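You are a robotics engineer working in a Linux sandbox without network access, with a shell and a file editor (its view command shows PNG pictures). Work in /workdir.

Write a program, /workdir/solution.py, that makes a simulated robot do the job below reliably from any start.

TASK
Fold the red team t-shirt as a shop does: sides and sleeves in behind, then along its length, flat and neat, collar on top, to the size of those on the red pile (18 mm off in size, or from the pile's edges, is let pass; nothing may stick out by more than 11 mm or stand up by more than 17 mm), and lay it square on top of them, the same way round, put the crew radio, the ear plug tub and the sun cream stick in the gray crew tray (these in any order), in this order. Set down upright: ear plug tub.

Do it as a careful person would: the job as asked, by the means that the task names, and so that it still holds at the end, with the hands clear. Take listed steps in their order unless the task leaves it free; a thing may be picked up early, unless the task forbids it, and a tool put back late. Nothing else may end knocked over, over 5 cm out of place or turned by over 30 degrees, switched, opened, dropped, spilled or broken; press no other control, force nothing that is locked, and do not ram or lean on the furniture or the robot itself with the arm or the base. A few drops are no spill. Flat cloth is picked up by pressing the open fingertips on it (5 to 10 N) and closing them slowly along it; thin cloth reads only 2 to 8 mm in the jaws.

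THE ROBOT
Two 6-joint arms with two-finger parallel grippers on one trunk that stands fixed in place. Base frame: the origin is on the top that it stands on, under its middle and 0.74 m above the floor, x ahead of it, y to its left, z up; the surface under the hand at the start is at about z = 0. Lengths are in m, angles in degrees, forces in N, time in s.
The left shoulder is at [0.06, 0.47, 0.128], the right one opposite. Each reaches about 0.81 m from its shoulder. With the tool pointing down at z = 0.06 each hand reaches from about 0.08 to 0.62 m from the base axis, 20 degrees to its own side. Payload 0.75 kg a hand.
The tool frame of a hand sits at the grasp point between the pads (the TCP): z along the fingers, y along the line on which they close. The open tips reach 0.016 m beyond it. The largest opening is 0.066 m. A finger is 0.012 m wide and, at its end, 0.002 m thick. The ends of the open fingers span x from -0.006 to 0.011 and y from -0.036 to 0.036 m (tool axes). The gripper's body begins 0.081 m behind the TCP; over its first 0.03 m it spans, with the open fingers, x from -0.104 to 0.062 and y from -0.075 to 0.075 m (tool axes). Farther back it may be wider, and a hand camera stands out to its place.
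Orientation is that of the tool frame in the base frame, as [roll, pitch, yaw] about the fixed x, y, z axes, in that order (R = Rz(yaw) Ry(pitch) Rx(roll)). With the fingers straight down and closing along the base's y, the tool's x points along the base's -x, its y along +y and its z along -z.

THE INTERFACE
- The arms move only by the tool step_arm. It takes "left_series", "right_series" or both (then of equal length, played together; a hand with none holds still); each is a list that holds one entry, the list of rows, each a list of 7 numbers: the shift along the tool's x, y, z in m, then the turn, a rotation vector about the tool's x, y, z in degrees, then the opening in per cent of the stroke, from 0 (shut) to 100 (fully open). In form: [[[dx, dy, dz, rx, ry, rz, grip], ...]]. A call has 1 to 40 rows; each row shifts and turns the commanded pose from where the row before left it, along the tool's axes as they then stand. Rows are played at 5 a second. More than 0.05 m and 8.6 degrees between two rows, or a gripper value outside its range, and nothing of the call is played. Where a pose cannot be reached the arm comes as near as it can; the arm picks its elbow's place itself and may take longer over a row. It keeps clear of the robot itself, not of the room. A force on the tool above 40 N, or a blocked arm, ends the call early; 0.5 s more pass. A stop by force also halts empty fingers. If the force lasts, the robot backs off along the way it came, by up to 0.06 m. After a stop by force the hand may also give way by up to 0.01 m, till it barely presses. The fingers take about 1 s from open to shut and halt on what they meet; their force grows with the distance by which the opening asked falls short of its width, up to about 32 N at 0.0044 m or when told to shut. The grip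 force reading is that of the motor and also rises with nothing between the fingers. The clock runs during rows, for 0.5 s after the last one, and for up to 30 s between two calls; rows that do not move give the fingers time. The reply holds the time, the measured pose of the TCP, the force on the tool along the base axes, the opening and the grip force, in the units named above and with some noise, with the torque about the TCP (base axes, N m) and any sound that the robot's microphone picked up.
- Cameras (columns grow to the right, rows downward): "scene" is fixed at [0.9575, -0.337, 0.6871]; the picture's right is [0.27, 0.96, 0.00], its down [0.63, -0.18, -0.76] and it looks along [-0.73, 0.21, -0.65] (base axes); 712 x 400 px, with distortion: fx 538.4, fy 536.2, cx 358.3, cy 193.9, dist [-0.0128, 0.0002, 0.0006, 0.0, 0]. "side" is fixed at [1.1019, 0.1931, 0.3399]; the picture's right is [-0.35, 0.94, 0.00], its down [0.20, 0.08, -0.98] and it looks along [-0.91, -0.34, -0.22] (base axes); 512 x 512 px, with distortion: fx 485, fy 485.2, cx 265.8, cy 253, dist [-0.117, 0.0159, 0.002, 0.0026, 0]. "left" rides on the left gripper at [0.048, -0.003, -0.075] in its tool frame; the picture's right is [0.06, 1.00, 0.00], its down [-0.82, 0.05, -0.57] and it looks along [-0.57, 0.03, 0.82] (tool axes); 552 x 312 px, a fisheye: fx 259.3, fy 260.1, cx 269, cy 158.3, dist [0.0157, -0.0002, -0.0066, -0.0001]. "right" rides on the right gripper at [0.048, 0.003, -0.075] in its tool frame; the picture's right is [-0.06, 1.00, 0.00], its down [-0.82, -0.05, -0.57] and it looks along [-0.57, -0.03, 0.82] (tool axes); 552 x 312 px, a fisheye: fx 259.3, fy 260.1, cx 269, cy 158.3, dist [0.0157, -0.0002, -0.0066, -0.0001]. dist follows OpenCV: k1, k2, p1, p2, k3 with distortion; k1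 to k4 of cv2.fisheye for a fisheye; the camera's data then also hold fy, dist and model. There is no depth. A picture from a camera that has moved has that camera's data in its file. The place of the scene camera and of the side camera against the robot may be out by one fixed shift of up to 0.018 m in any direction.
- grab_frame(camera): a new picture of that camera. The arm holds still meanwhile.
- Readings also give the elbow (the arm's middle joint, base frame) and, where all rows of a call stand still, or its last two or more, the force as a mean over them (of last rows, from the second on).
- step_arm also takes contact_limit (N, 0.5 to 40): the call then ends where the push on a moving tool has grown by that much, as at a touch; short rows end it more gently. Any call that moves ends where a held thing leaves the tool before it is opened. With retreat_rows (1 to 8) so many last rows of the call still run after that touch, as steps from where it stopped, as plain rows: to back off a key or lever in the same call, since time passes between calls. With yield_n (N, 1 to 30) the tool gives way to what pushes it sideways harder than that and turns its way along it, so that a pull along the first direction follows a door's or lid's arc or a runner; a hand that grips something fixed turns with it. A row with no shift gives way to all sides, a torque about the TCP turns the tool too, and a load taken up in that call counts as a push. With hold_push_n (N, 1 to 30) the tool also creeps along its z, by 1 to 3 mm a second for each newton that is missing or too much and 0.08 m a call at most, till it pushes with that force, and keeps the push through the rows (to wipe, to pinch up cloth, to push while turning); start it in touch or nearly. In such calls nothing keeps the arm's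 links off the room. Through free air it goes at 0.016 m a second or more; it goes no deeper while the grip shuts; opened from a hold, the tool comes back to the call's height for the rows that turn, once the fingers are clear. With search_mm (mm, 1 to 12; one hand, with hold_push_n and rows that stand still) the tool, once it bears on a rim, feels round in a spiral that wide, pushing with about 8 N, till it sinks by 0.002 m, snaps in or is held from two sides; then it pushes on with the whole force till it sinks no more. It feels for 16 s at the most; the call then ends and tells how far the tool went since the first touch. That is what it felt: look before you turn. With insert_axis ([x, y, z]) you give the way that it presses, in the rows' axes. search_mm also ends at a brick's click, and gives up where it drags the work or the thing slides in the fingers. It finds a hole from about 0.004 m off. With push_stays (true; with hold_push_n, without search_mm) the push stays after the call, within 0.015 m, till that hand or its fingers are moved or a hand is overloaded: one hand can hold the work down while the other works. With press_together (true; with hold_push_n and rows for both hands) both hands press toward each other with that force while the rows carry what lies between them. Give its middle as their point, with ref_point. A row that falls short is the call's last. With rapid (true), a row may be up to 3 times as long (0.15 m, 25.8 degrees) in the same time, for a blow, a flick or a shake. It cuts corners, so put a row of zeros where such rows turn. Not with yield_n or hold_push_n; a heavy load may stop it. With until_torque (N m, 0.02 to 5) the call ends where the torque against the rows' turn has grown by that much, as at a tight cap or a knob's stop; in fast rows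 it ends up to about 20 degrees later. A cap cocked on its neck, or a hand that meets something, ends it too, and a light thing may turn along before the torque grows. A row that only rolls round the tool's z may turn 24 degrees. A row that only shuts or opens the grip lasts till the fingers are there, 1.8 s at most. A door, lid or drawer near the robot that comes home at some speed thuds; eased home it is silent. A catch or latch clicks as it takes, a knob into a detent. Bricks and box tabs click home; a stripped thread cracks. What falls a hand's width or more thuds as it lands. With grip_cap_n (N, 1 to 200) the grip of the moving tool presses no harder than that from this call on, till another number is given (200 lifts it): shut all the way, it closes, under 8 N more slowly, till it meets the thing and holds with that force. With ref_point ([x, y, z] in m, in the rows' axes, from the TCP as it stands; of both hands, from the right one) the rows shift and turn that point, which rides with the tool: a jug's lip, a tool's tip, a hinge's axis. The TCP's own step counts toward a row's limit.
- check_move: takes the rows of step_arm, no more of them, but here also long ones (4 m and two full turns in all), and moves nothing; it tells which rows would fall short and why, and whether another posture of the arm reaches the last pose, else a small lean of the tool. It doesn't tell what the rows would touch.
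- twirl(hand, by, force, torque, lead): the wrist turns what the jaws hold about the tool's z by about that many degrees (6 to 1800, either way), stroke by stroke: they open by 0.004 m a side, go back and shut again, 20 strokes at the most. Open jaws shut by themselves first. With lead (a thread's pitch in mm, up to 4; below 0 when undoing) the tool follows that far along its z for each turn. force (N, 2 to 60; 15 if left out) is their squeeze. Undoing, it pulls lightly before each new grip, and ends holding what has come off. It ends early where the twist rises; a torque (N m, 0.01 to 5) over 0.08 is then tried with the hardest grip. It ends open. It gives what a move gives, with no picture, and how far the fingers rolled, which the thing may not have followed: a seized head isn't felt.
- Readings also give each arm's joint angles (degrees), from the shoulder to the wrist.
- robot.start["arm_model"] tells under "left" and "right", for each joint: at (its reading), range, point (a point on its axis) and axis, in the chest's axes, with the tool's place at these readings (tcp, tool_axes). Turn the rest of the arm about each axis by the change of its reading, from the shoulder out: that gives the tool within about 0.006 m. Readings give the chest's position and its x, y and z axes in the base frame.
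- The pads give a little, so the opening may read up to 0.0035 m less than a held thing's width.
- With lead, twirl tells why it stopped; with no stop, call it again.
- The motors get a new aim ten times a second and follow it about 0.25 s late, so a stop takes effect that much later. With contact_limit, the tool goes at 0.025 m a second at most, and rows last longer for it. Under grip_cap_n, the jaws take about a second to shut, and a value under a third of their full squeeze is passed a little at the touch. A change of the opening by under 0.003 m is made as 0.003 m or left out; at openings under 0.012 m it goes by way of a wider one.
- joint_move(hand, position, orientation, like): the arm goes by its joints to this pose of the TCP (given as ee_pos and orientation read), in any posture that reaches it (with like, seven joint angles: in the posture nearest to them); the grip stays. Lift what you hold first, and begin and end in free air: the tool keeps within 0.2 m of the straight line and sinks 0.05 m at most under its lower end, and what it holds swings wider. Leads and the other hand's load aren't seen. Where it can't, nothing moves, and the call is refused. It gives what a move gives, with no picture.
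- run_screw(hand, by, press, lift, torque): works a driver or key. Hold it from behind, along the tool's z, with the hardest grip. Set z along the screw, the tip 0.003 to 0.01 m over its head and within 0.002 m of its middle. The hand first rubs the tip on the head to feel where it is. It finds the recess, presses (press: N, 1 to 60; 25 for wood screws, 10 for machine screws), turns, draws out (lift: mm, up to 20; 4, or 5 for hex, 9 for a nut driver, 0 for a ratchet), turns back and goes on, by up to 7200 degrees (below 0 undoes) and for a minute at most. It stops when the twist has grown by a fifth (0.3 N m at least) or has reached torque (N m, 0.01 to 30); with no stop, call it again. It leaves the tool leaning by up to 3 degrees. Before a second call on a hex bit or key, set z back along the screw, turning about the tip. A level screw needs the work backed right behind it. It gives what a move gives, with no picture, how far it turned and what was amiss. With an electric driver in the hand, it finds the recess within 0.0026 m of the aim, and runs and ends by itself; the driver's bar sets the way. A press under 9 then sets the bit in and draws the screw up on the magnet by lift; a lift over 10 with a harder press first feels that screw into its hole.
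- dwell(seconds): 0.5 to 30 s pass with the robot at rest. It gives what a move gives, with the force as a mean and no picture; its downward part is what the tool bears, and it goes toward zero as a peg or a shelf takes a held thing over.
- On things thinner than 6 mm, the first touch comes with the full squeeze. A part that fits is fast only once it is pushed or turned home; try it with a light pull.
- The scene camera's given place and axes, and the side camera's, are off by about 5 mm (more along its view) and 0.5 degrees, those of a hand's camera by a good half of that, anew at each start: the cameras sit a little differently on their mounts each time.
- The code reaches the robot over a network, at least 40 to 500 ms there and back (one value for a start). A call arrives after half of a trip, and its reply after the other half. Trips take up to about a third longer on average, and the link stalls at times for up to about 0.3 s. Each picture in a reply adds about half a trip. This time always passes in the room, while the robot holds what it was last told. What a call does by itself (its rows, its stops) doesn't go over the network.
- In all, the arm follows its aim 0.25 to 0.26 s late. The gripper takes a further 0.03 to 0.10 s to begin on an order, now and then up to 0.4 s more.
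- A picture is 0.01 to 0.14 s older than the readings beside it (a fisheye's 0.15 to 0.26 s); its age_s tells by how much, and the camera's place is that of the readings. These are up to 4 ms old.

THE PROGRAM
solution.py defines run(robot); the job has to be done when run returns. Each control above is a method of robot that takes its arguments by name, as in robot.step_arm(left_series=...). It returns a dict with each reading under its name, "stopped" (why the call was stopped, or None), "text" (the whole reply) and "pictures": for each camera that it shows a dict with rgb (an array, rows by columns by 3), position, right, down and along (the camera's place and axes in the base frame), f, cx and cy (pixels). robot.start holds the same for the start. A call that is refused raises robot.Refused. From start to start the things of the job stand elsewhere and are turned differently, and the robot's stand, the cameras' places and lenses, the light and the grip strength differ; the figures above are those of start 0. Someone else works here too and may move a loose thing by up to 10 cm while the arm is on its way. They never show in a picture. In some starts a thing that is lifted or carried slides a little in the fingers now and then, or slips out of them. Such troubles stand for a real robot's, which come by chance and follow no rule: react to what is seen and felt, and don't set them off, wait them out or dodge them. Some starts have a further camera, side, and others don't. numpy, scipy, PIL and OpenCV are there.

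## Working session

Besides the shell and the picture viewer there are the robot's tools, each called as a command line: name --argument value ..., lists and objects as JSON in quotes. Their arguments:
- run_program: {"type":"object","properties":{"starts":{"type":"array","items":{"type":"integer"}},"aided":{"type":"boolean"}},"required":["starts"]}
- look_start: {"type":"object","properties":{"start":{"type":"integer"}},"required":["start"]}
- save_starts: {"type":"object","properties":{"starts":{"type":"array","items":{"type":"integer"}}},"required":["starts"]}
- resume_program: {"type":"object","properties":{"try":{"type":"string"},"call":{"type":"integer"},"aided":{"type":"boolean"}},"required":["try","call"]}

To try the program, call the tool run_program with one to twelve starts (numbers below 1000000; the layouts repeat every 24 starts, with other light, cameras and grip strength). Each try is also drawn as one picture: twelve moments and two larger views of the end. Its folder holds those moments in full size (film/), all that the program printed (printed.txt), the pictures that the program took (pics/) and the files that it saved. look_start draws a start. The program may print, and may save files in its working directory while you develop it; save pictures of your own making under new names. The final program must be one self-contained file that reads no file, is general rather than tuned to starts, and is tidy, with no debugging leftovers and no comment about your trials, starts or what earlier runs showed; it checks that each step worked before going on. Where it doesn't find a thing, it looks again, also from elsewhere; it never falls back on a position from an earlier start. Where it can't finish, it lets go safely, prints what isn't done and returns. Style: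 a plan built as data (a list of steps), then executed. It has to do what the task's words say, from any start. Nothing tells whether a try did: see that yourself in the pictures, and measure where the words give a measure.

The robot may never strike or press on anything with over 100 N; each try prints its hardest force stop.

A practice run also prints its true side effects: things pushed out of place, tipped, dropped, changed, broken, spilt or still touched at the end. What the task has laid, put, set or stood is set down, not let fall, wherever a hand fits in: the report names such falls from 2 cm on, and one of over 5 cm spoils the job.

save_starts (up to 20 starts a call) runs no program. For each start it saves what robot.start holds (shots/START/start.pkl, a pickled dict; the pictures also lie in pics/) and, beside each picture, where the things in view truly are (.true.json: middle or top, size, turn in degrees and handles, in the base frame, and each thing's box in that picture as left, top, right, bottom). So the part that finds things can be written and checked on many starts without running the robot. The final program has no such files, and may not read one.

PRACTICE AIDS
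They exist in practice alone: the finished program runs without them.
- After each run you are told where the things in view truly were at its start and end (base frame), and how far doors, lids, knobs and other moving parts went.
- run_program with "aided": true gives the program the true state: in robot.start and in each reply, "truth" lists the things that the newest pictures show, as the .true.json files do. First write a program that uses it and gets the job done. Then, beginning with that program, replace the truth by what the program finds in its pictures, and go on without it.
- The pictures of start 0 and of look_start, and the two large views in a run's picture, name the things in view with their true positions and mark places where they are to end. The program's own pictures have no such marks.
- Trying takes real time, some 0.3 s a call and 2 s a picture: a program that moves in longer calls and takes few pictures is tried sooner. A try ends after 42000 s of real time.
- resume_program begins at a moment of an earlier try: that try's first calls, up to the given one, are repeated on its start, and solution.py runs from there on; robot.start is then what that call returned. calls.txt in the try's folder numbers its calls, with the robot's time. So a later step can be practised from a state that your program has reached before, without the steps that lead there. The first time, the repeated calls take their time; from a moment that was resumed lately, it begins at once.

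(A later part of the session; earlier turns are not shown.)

View /workdir/view/a.png

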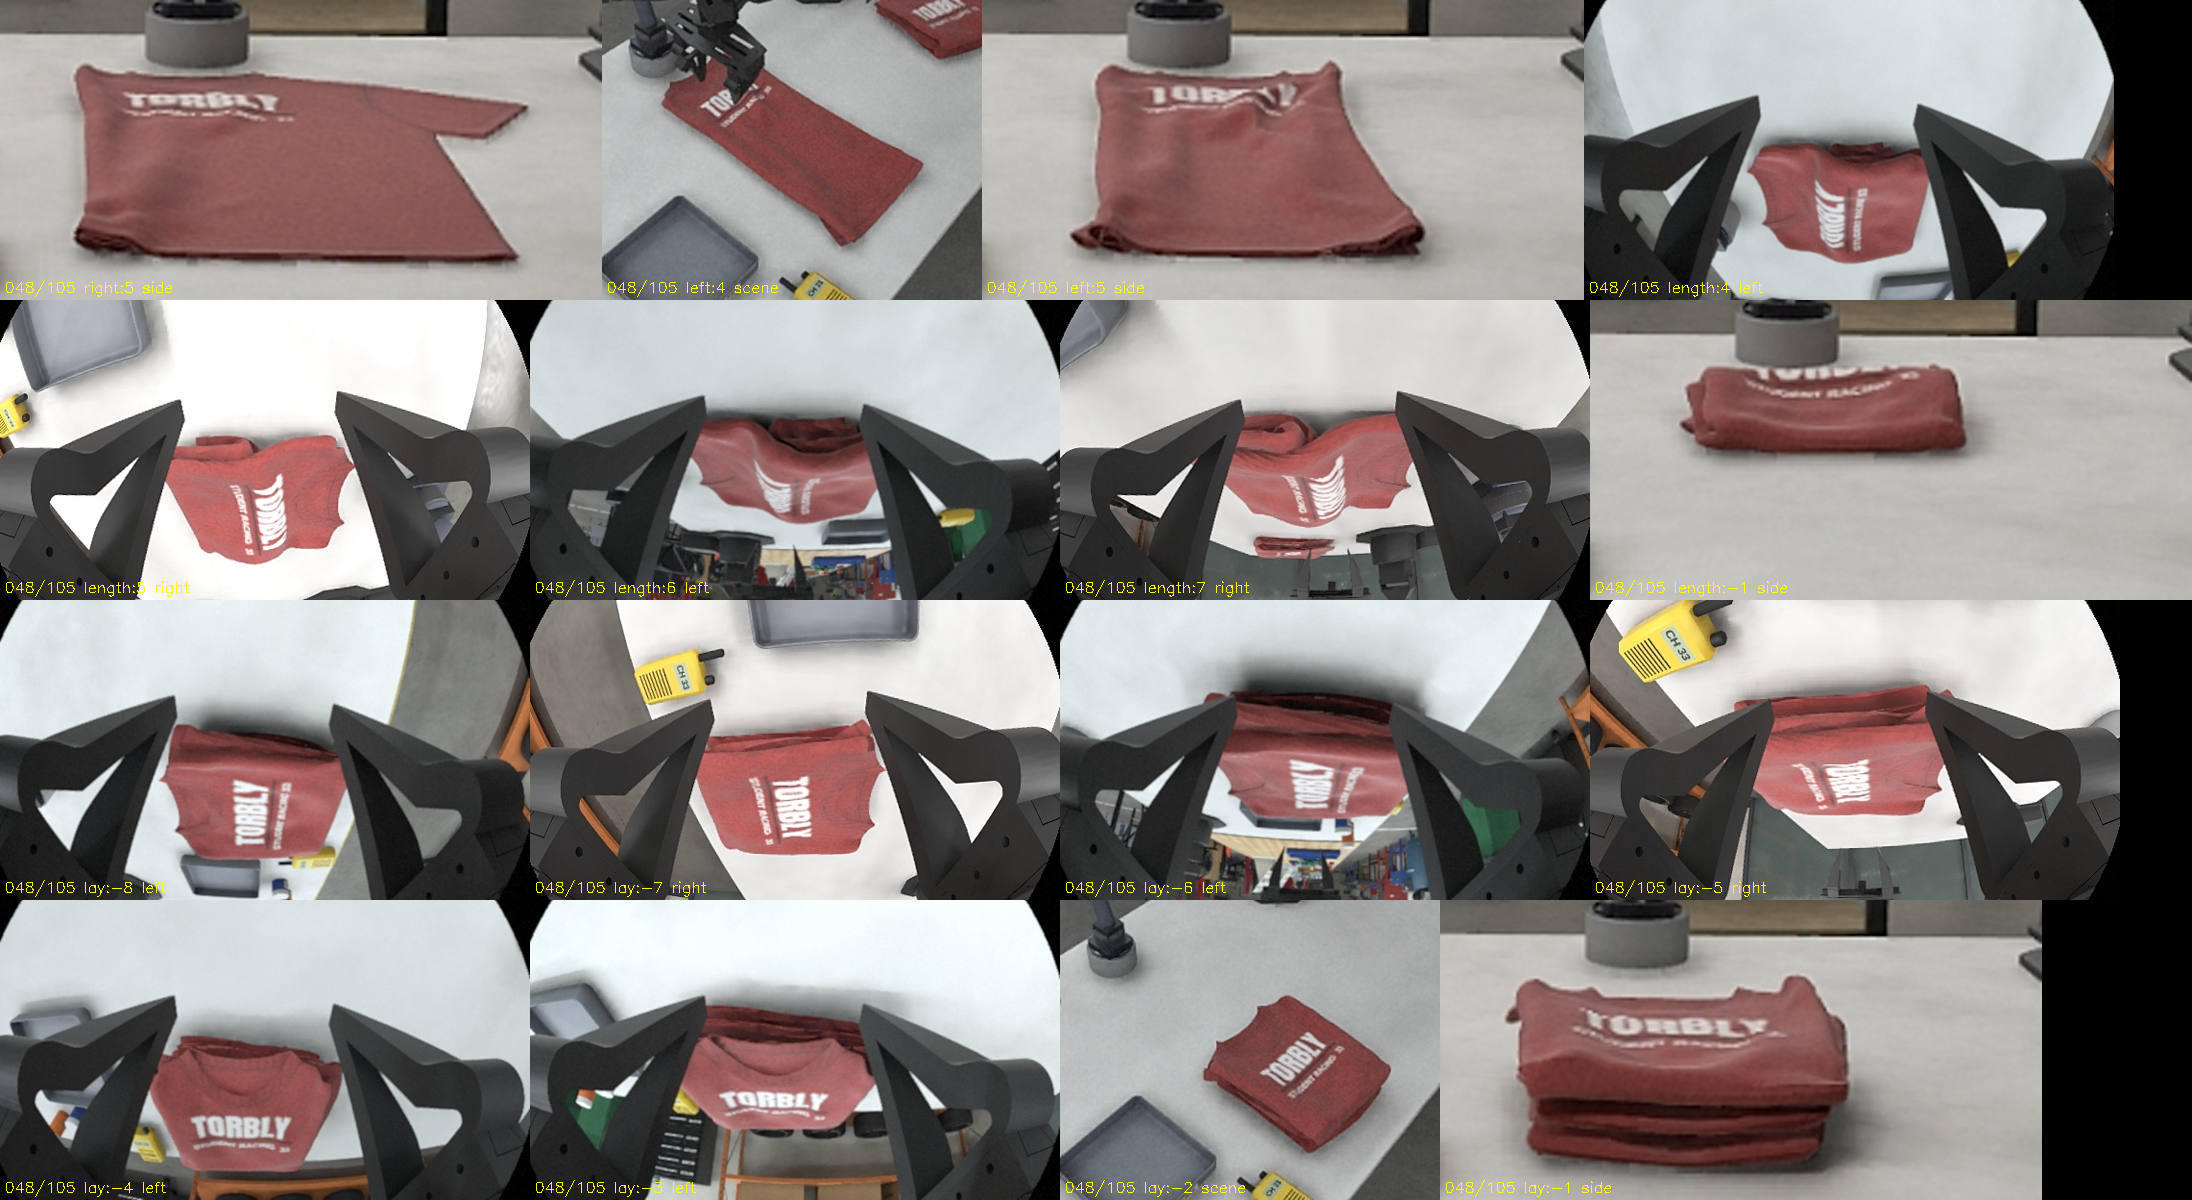

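```bash
cd /workdir && ls src dev && wc -l src/*.py
```

```text
dev:
a1.py
a10.py
a11.py
a12.py
a13.py
a14.py
a15.py
a2.py
a3.pkl
a3.py
a4.py
a5.py
a6.py
a7.py
a8.py
a9.py
b.sh
cam.py
dbg.py
dry.py
dv.py
e1.py
e10.py
e11.py
e12.py
e13.py
e14.py
e15.py
e16.py
e17.py
e18.py
e19.py
e2.py
e20.py
e21.py
e22.py
e23.py
e24.py
e25.py
e26.py
e27.py
e28.py
e29.py
e3.py
e30.py
e31.py
e32.py
e4.py
e5.py
e6.py
e7.py
e8.py
e9.py
feas.py
fold_common.py
go.sh
kin.py
lg.sh
lib0.py
mont.py
off.py
pileo.py
pv.py
runner.py
sv.py
truth.py
two.py

src:
00_head.py
10_geometry.py
20_arm.py
30_vision.py
40_calibrate.py
50_fold.py
60_pile.py
70_tray.py
80_plan.py
90_run.py
   18 src/00_head.py
   73 src/10_geometry.py
  192 src/20_arm.py
  206 src/30_vision.py
  162 src/40_calibrate.py
  128 src/50_fold.py
  185 src/60_pile.py
  215 src/70_tray.py
   33 src/80_plan.py
   24 src/90_run.py
 1236 total
```

```bash
cd /workdir && for f in src/[0-3]*.py; do echo "#### $f"; cat $f; done | head -700
```

```text
#### src/00_head.py
"""Fold the team t-shirt, lay it on the pile and put the crew's things in the tray."""
from collections import namedtuple
from dataclasses import astuple, dataclass, field, replace
from itertools import takewhile

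import cv2
import numpy as np
from scipy import ndimage, optimize
from scipy.spatial.transform import Rotation

HANDS = ("left", "right")
UP = np.array([0.0, 0.0, 1.0])


class Failed(Exception):
    """A step did not work."""


#### src/10_geometry.py
# ---------------------------------------------------------------- geometry

def turn(vector):
    """Rotation matrix of a rotation vector in degrees."""
    return cv2.Rodrigues(np.radians(np.asarray(vector, float)))[0]


def turn_of(matrix):
    """Rotation vector in degrees of a rotation matrix."""
    return Rotation.from_matrix(matrix).as_rotvec(degrees=True)


def heading(yaw):
    """Level unit vector that points yaw degrees to the left of straight ahead."""
    return np.array([np.cos(np.radians(yaw)), np.sin(np.radians(yaw)), 0.0])


def unit(vector):
    return vector / (np.linalg.norm(vector, axis=-1, keepdims=True) + 1e-12)


def tool_axes(yaw=0.0, lean=0.0, roll=0.0):
    """Fingers down and the camera facing yaw; the tips lean ahead of it and roll to its left."""
    return turn(UP * yaw) @ turn([roll, 0, 0]) @ turn([0, -lean, 0]) @ np.diag([-1.0, 1.0, -1.0])


@dataclass
class Frame:
    """A place and a direction on the table: u runs along yaw, v to its left."""
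    x: float
    y: float
    yaw: float

    def at(self, u, v, z=0.0):
        return np.array([self.x, self.y, z]) + u * heading(self.yaw) + v * heading(self.yaw + 90)

    def to_table(self, points):
        return np.asarray(points) @ turn(UP * self.yaw)[:2, :2].T + [self.x, self.y]

    def to_own(self, points):
        return (np.asarray(points)[..., :2] - [self.x, self.y]) @ turn(UP * self.yaw)[:2, :2]


def side_distances(points, polygon):
    """The distance from each point to each side of a polygon."""
    sides = np.roll(polygon, -1, 0) - polygon
    offsets = points[:, None] - polygon[None]
    along = np.clip((offsets * sides).sum(-1) / ((sides ** 2).sum(-1) + 1e-12), 0, 1)
    return np.linalg.norm(offsets - along[..., None] * sides, axis=-1)


def points_along(polygon, count=100):
    """Evenly spaced points round a polygon."""
    closed = np.vstack([polygon, polygon[:1]])
    way = np.r_[0, np.cumsum(np.linalg.norm(np.diff(closed, axis=0), axis=1))]
    return np.stack([np.interp(np.arange(count) * way[-1] / count, way, column) for column in closed.T], 1)


def robust_fit(residuals_for, start, spread, scales):
    """Gauss-Newton fit with a Cauchy loss, held to start by a prior of the given spread.

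    residuals_for(x) pairs up the data at x and returns the residual function for these pairs.
    """
    x, spread = np.array(start, float), np.asarray(spread, float)
    for scale in scales:
        residuals = residuals_for(x)
        r = residuals(x)
        jacobian = np.stack([(residuals(x + step) - r) * 1e3 for step in np.diag(spread * 1e-3)], 1)
        weighted = jacobian.T / (1 + (r / scale) ** 2) / max(scale, 1.0) ** 2
        x -= spread * np.linalg.solve(weighted @ jacobian + np.eye(len(x)), weighted @ r + (x - start) / spread)
    return x, residuals_for(x)(x)


#### src/20_arm.py
# ---------------------------------------------------------------- arms

UPPER_ARM, ELBOW_OFFSET, FOREARM, HAND = 0.306, 11.31, 0.300, 0.200
TIP = 0.016                     # fingertips beyond the TCP
STROKE = 0.066
WRIST_REACH = 0.594             # from the shoulder, short of a stretched arm
ROW_TIME, ROW_SHIFT, ROW_TURN, ROWS_PER_CALL = 0.2, 0.049, 8.4, 40
TRAVEL = 0.22                   # speed through free air

# Where a hand is to be: the point between the fingertips, the tool's axes, the opening.
Pose = namedtuple("Pose", "tip axes opening", defaults=(None, None, None))


class Arm:
    """One arm: its kinematics, the errors of its readings, and the sag and friction of its joints."""

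    # Joint offsets (degrees), shift of the base, shift and turn of the camera on its mount.
    ERROR_SPREAD = np.array([0.7, 0.4, 0.5, 2, 2, 4, 0.005, 0.002, 0.002, 0.002, 0.002, 0.002, 0.3, 0.3, 0.3])

    def __init__(self, name):
        self.name = name
        self.side = 1 if name == "left" else -1
        self.shoulder = np.array([0.06, 0.47 * self.side, 0.128])
        self.rest_pose = Pose(np.array([0.24, 0.36 * self.side, 0.24]), tool_axes(), STROKE)
        self.errors = np.zeros(len(self.ERROR_SPREAD))
        self.aim = None             # the TCP pose that the robot was last told
        self.pose = None            # the true pose that this aim is meant to give
        self.trend = np.zeros(6)    # the way in which each joint last moved, -1 to 1

    def forward(self, q):
        """TCP and tool axes for joint angles in degrees."""
        waist = turn(UP * q[0])
        forearm = waist @ turn([0, q[1] + q[2], 0])
        axes = forearm @ turn(UP * q[3]) @ turn([0, q[4], 0]) @ turn(UP * q[5])
        upper = waist @ turn([0, q[1] + ELBOW_OFFSET, 0])
        return self.shoulder + UPPER_ARM * upper[:, 2] + FOREARM * forearm[:, 2] + HAND * axes[:, 2], axes

    def inverse(self, tcp, axes):
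        wrist = tcp - HAND * axes[:, 2] - self.shoulder
        bend = np.arccos(np.clip((wrist @ wrist - UPPER_ARM ** 2 - FOREARM ** 2) / (2 * UPPER_ARM * FOREARM), -1, 1))
        upper = (np.arctan2(np.hypot(*wrist[:2]), wrist[2])
                 - np.arctan2(FOREARM * np.sin(bend), UPPER_ARM + FOREARM * np.cos(bend)))
        waist, upper, bend = np.degrees([np.arctan2(wrist[1], wrist[0]), upper, bend])
        m = (turn(UP * waist) @ turn([0, upper + bend, 0])).T @ axes
        wrist_angles = np.arctan2(m[1, 2], m[0, 2]), np.arccos(np.clip(m[2, 2], -1, 1)), np.arctan2(m[2, 1], -m[2, 0])
        return np.array([waist, upper - ELBOW_OFFSET, bend + ELBOW_OFFSET, *np.degrees(wrist_angles)])

    def read(self, reply):
        """TCP and tool axes as the motors tell them."""
        return (np.array(reply[self.name + "_ee_pos"]),
                Rotation.from_euler("xyz", reply[self.name + "_orientation"], degrees=True).as_matrix())

    def true_tcp(self, q, errors=None):
        errors = self.errors if errors is None else errors
        tcp, axes = self.forward(q + errors[:6])
        return tcp + errors[6:9], axes

    def true_pose(self, reply):
        tcp, axes = self.true_tcp(self.inverse(*self.read(reply)))
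        return Pose(tcp + TIP * axes[:, 2], axes, reply[self.name + "_width"])

    def joints_for(self, pose):
        return self.inverse(pose.tip - TIP * pose.axes[:, 2] - self.errors[6:9], pose.axes) - self.errors[:6]

    def stretch(self, tip, axes):
        return np.linalg.norm(tip - (TIP + HAND) * axes[:, 2] - self.errors[6:9] - self.shoulder)

    def within_reach(self, pose):
        """The pose, tilted about the fingertips just as far as it takes to reach it."""
        axes, outward = pose.axes, unit(pose.tip - self.shoulder)
        for _ in range(360):
            if self.stretch(pose.tip, axes) <= WRIST_REACH:
                return pose._replace(axes=axes)
            axes = turn(0.25 * unit(np.cross(axes[:, 2], outward))) @ axes
        raise Failed(f"the {self.name} hand cannot reach {np.round(pose.tip, 2)}")

    def lean_to_reach(self, tip, yaw):
        """The least lean with which the fingertips get to tip, or else come nearest."""
        return min(range(46), key=lambda lean: max(self.stretch(tip, tool_axes(yaw, lean)), WRIST_REACH - 0.008))

    def aim_for(self, q):
        """The TCP pose to command so that the joints come to rest at q despite sag and friction."""
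        upper, forearm = np.sin(np.radians([q[1] + ELBOW_OFFSET, q[1] + q[2]]))
        direction = self.forward(q)[1][:, 2]
        ahead, aside = direction @ heading(q[0]), direction @ heading(q[0] + 90)
        sag = np.array([0, 0.16 + 0.8 * upper + 0.63 * forearm + 0.18 * ahead, 0.28 * forearm + 0.2 * ahead,
                        -0.45 * aside * forearm, 0, 0])
        friction = np.array([0.07, 0.12 + 0.5 * abs(sag[1]), 0.28 + 0.3 * abs(sag[2]), 0.13, 0.18, 0.14])
        return self.forward(q - sag + friction * self.trend)

    def row_to(self, pose):
        """The step_arm row that leads to pose; the arm's state is carried on to it."""
        q = self.joints_for(pose)
        self.trend = np.clip(self.trend + (q - self.joints_for(self.pose)) / 0.1, -1, 1)
        tcp, axes = self.aim_for(q)
        shift, rotation = self.aim[1].T @ (tcp - self.aim[0]), turn_of(self.aim[1].T @ axes)
        shift *= min(1.0, ROW_SHIFT / (np.linalg.norm(shift) + 1e-12))
        rotation *= min(1.0, ROW_TURN / (np.linalg.norm(rotation) + 1e-12))
        self.aim, self.pose = (self.aim[0] + self.aim[1] @ shift, self.aim[1] @ turn(rotation)), pose
        return [float(value) for value in (*shift, *rotation, np.clip(100 * pose.opening / STROKE, 0, 100))]


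def between(a, b, share):
    return Pose(a.tip + share * (b.tip - a.tip), a.axes @ turn(share * turn_of(a.axes.T @ b.axes)), b.opening)


class Rig:
    """The robot, moved by true fingertip poses in the base frame."""

    def __init__(self, robot):
        self.robot = robot
        self.reply = robot.start
        self.arms = {name: Arm(name) for name in HANDS}
        self.scene_errors = np.zeros(6)
        for arm in self.arms.values():
            self.resume_from_reading(arm)

    def resume_from_reading(self, arm):
        opening = arm.pose.opening if arm.pose else self.width(arm.name)
        arm.trend = np.zeros(6)
        arm.aim = arm.aim_for(arm.inverse(*arm.read(self.reply)))
        arm.pose = arm.true_pose(self.reply)._replace(opening=opening)

    def where(self, hand):
        return self.arms[hand].true_pose(self.reply)

    def width(self, hand):
        return self.reply[hand + "_width"]

    def jump(self, hand, pose):
        """Go through free air by the joints, which also makes the commanded pose known exactly."""
        arm = self.arms[hand]
        joints = arm.joints_for(pose)
        tcp, axes = arm.forward(joints)
        angles = Rotation.from_matrix(axes).as_euler("xyz", degrees=True)
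        try:
            self.reply = self.robot.joint_move(hand=hand, position=tcp.tolist(), orientation=angles.tolist(),
                                               like=np.insert(joints, 2, 0).tolist())
        except self.robot.Refused:
            return self.move({hand: [pose._replace(opening=None)]}, speed=TRAVEL)
        arm.aim, arm.pose, arm.trend = (tcp, axes), pose._replace(opening=arm.pose.opening), np.zeros(6)
        if self.reply["stopped"]:
            self.resume_from_reading(arm)
            raise Failed(f"the {hand} arm was stopped: {self.reply['stopped']}")

    def route(self, ways, speed=0.15, turn_speed=35.0, rest=0, start=None):
        """One pose a row for each hand, straight from way point to way point, the hands in step.

        What a way point leaves out stays as it was.
        """
        rows = {hand: [start[hand][-1] if start else self.arms[hand].pose] for hand in ways}
        for points in zip(*ways.values()):
            legs = {hand: (rows[hand][-1], Pose(*(old if new is None else new
                                                  for old, new in zip(rows[hand][-1], point))))
                    for hand, point in zip(ways, points)}
            seconds = max(max(np.linalg.norm(b.tip - a.tip) / speed,
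                              np.linalg.norm(turn_of(a.axes.T @ b.axes)) / turn_speed) for a, b in legs.values())
            count = max(1, int(np.ceil(seconds / ROW_TIME - 0.01)))
            for hand, (a, b) in legs.items():
                rows[hand] += [between(a, b, (i + 1) / count) for i in range(count)]
        return {hand: (start[hand] if start else []) + poses[1:] + poses[-1:] * rest for hand, poses in rows.items()}

    def play(self, rows, **options):
        """Play one pose a row. Returns why the robot stopped, or None."""
        rows = {hand: [self.arms[hand].within_reach(pose) for pose in poses] for hand, poses in rows.items()}
        for first in range(0, len(next(iter(rows.values()))), ROWS_PER_CALL):
            series = {hand + "_series": [[self.arms[hand].row_to(pose) for pose in poses[first:first + ROWS_PER_CALL]]]
                      for hand, poses in rows.items()}
            self.reply = self.robot.step_arm(**series, **options)
            stopped = self.reply["stopped"] or ("out of reach" if "out of reach" in self.reply["text"] else None)
            if stopped:
                for hand in rows:
                    self.resume_from_reading(self.arms[hand])
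                return stopped
        return None

    def run(self, rows, **options):
        stopped = self.play(rows, **options)
        if stopped:
            raise Failed(f"the move ended early: {stopped}")

    def move(self, ways, **pace):
        self.run(self.route(ways, **pace))

    def park(self, hands=HANDS):
        self.move({hand: [self.arms[hand].rest_pose] for hand in hands}, speed=TRAVEL)

    def look(self, camera):
        picture = self.robot.grab_frame(camera=camera)["pictures"][camera]
        return View(self, camera, picture)


#### src/30_vision.py
# ---------------------------------------------------------------- pictures

Colour = namedtuple("Colour", "hue hue_spread saturation value dark_channel contrast")
RED = Colour(-3, 13, (0.36, 1), (0.15, 2), 1, 1.7)
ORANGE = Colour(18, 7, (0.5, 1), (0.25, 2), 2, 1.7)
YELLOW = Colour(49, 10, (0.45, 1), (0.3, 2), 2, 1.3)
BLUE = Colour(225, 25, (0.33, 1), (0.16, 2), 0, 1.7)
GRAY = Colour(222, 45, (0.04, 0.25), (0.22, 0.8), 1, 1.15)


class View:
    """A picture with its camera, whose place is corrected by what is known of the errors."""

    def __init__(self, rig, camera, picture):
        self.rig, self.camera, self.picture = rig, camera, picture
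        rgb = cv2.GaussianBlur(picture["rgb"].astype(np.float32), (0, 0), 0.8)
        self.rgb = rgb / np.median(rgb[rgb.min(-1) >= np.percentile(rgb.min(-1), 85)], 0)   # the table is white
        self.hsv = cv2.cvtColor(self.rgb, cv2.COLOR_RGB2HSV)
        self.given = (np.asarray(picture["position"], float),
                      np.column_stack([picture["right"], picture["down"], picture["along"]]))
        if camera in HANDS:
            arm = rig.arms[camera]
            tcp, axes = arm.read(rig.reply)
            self.joints = arm.inverse(tcp, axes)
            self.given = axes.T @ (self.given[0] - tcp), axes.T @ self.given[1]
        self.focal = np.array([picture["f"], picture.get("fy", picture["f"])])
        self.centre = np.array([picture["cx"], picture["cy"]])
        self.lens = np.asarray(picture.get("dist", np.zeros(5)), float)
        self.fisheye = picture.get("model") == "fisheye"

    def place(self, errors=None):
        """The camera's true position and axes."""
        position, axes = self.given
        if self.camera not in HANDS:
            errors = self.rig.scene_errors if errors is None else errors
            return position + errors[:3], axes @ turn(errors[3:])
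        arm = self.rig.arms[self.camera]
        errors = arm.errors if errors is None else errors
        tcp, tool = arm.true_tcp(self.joints, errors)
        return tcp + tool @ (position + errors[9:12]), tool @ turn(errors[12:15]) @ axes

    def rays(self, pixels):
        """Unit rays through pixels, in the camera's axes."""
        flat = (np.asarray(pixels, float).reshape(-1, 2) - self.centre) / self.focal
        if not len(flat):
            return np.zeros((0, 3))
        if not self.fisheye:
            flat = cv2.undistortPoints(flat[:, None], np.eye(3), self.lens)[:, 0]
            return unit(np.c_[flat, np.ones(len(flat))])
        angle = radius = np.linalg.norm(flat, axis=1)
        for _ in range(6):
            angle = radius / np.polyval([*self.lens[3::-1], 1], angle ** 2)
        return np.c_[unit(flat) * np.sin(angle)[:, None], np.cos(angle)]

    def pixels(self, points):
        """Pixels of points in the base frame; far outside the picture for those behind the camera."""
        position, axes = self.place()
        own = (np.asarray(points, float) - position) @ axes
        angle = np.arctan2(np.linalg.norm(own[..., :2], axis=-1), own[..., 2])[..., None]
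        if self.fisheye:
            flat = unit(own[..., :2]) * angle * np.polyval([*self.lens[3::-1], 1], angle ** 2)
        else:
            k1, k2, p1, p2, k3 = self.lens
            a, b = np.moveaxis(own[..., :2] / np.maximum(own[..., 2:], 1e-3), -1, 0)
            r2 = a * a + b * b
            gain = np.polyval([k3, k2, k1, 1], r2)
            flat = np.stack([a * gain + 2 * p1 * a * b + p2 * (r2 + 2 * a * a),
                             b * gain + 2 * p2 * a * b + p1 * (r2 + 2 * b * b)], -1)
        return np.where(angle < (1.3 if self.fisheye else 0.85), flat * self.focal + self.centre, -1e4)

    def on_level(self, rays, z, errors=None):
        """Where rays meet the level z."""
        position, axes = self.place(errors)
        rays = rays @ axes.T
        return position[:2] + rays[:, :2] * ((z - position[2]) / np.minimum(rays[:, 2], -0.02))[:, None]

    def sample(self, image, points):
        """Values of an image of this view at points of the base frame; 0 outside it."""
        pixels = self.pixels(points).astype(np.float32)
        return cv2.remap(image.astype(np.float32), pixels[..., 0], pixels[..., 1], cv2.INTER_LINEAR)

    def pale(self):
        return (self.hsv[..., 1] < 0.2) & (self.hsv[..., 2] > 0.45)

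    def mask(self, colour):
        """Where the picture has this colour, with what the colour encloses."""
        hue, saturation, value = np.moveaxis(self.hsv, -1, 0)
        inside = np.abs((hue - colour.hue + 180) % 360 - 180) < colour.hue_spread
        for level, (low, high) in ((saturation, colour.saturation), (value, colour.value)):
            inside &= (low <= level) & (level <= high)
        return ndimage.binary_fill_holes(ndimage.binary_opening(inside))

    def edge(self, colour):
        """Pixels, to a fraction, where a colour ends against something paler, and their outward ways."""
        mask = self.mask(colour)
        contours = cv2.findContours(mask.astype(np.uint8), cv2.RETR_EXTERNAL, cv2.CHAIN_APPROX_NONE)[0]
        pixels = np.vstack([np.zeros((0, 2), int)] + [c[:, 0] for c in contours if len(c) > 30])
        slope = np.gradient(cv2.GaussianBlur(mask.astype(np.float32), (0, 0), 2.0))
        outward = -unit(np.stack(slope[::-1], -1)[pixels[:, 1], pixels[:, 0]])
        steps = np.arange(-5, 6.01, 0.25)
        across = pixels[:, None] + steps[:, None] * outward[:, None]
        light = ndimage.map_coordinates(self.rgb[..., colour.dark_channel], [across[..., 1], across[..., 0]], order=1)
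        inside, outside = light[:, :8], light[:, -10:]
        clear = ((outside.mean(1) > np.maximum(0.33, colour.contrast * inside.mean(1))) & (inside.min(1) > 0)
                 & (outside.min(1) > 0.8 * outside.mean(1)))
        rise = np.gradient(light, axis=1)
        rise = np.maximum(rise - 0.5 * rise.max(1, keepdims=True), 0)
        return (pixels + outward * ((rise * steps).sum(1) / (rise.sum(1) + 1e-9))[:, None])[clear], outward[clear]


def look_from(rig, poses):
    """Bring the hands to these poses and take a picture with each."""
    rig.move({hand: [pose] for hand, pose in poses.items()}, speed=TRAVEL, rest=2)
    return [rig.look(hand) for hand in poses]


# ---------------------------------------------------------------- outlines
# An outline has one row for each corner, clockwise as seen from above:
# its place, and the lowest and highest level at which the thing is that wide.

Fit = namedtuple("Fit", "values misfit seen")


def prism(corners, low, high):
    return np.c_[corners, np.broadcast_to([low, high], (len(corners), 2))]


def placed(outline, frame):
    return np.c_[frame.to_table(outline[:, :2]), outline[:, 2:]]


def match_outline(views, colour, outline, yaws, taken=()):
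    """The rough place of a large thing and how well it matches there, 1 at best.

    It is not sought inside the outlines that other things have taken.
    """
    step, corner, half = 0.005, np.array([-0.5, -1.2]), 110
    x, y = np.meshgrid(corner[0] + step * np.arange(360), corner[1] + step * np.arange(480), indexing="ij")
    grid = np.stack([x, y, np.full_like(x, outline[:, 3].mean())], -1)
    evidence = np.clip(sum(view.sample(np.where(view.mask(colour), 1, -1 * view.pale()), grid) for view in views), -1, 1)

    def filled(image, cells, value):
        return cv2.fillPoly(image, [np.round(cells[:, ::-1]).astype(np.int32)], value)

    for other in taken:
        filled(evidence, (other[:, :2] - corner) / step, -1)
    matches = []
    for yaw in yaws:
        inside = filled(np.zeros((2 * half, 2 * half), np.float32), placed(outline, Frame(0, 0, yaw))[:, :2] / step + half, 1)
        template = 2 * inside - cv2.dilate(inside, np.ones((9, 9), np.uint8))
        scores = cv2.matchTemplate(evidence, template, cv2.TM_CCORR) / np.abs(template).sum()
        cell = np.array(np.unravel_index(scores.argmax(), scores.shape))
        matches.append((Frame(*(corner + step * (cell + half)), yaw), scores.max()))
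    return max(matches, key=lambda match: match[1])


def fit_outline(views, colour, outline_for, start, spread):
    """Fit the values of outline_for to where the colour ends in the views.

    Also gives the median misfit in mm and the share of the outline that is seen where it should be.
    """
    level, edges = outline_for(start)[:, 2:].mean(), []
    for view in views:
        pixels, outward = view.edge(colour)
        rays = view.rays(pixels)
        points = view.on_level(rays, level)
        outward = unit(view.on_level(view.rays(pixels + outward), level) - points)
        keep = rays @ view.place()[1][2] < -0.5
        edges.append((view, rays[keep], points[keep], outward[keep]))

    def normals(outline):
        return unit(np.roll(outline, -1, 0) - outline)[:, 1::-1] * [-1, 1]

    def pairs_at(values):
        outline = outline_for(values)
        levels = np.minimum(outline, np.roll(outline, -1, 0))[:, 2:]
        sides, crossings = [], []
        for view, rays, points, outward in edges:
            distances = side_distances(points, outline[:, :2]) + (outward @ normals(outline[:, :2]).T < 0.7)
            keep, side = distances.min(1) < 0.035, distances.argmin(1)
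            sides.append(side[keep])
            crossings.append(np.stack([view.on_level(rays[keep], z) for z in levels[side[keep]].T], 1))
        return np.concatenate(sides), np.concatenate(crossings)

    def residuals_for(values):
        side, crossings = pairs_at(values)

        def residuals(values):
            corners = outline_for(values)[:, :2]
            return 1000 * ((crossings - corners[side, None]) * normals(corners)[side, None]).sum(-1).min(1)
        return residuals

    values, misfit = robust_fit(residuals_for, start, spread, [20, 20, 14, 10, 7, 5, 4, 3, 2, 2, 1.5, 1.5])
    close = pairs_at(values)[1][np.abs(misfit) < 4].reshape(-1, 2)
    if len(close) < 20:
        return Fit(values, np.inf, 0.0)
    gaps = np.linalg.norm(points_along(outline_for(values)[:, :2])[:, None] - close, axis=-1).min(1)
    return Fit(values, np.median(np.abs(misfit)), np.mean(gaps < 0.006))


def fit_place(views, colour, outline, guess):
    """Fit a rigid outline. The fit's values are its frame."""
    fit = fit_outline(views, colour, lambda values: placed(outline, Frame(*values)), astuple(guess), [0.03, 0.03, 20])
    return fit._replace(values=Frame(*fit.values))
```

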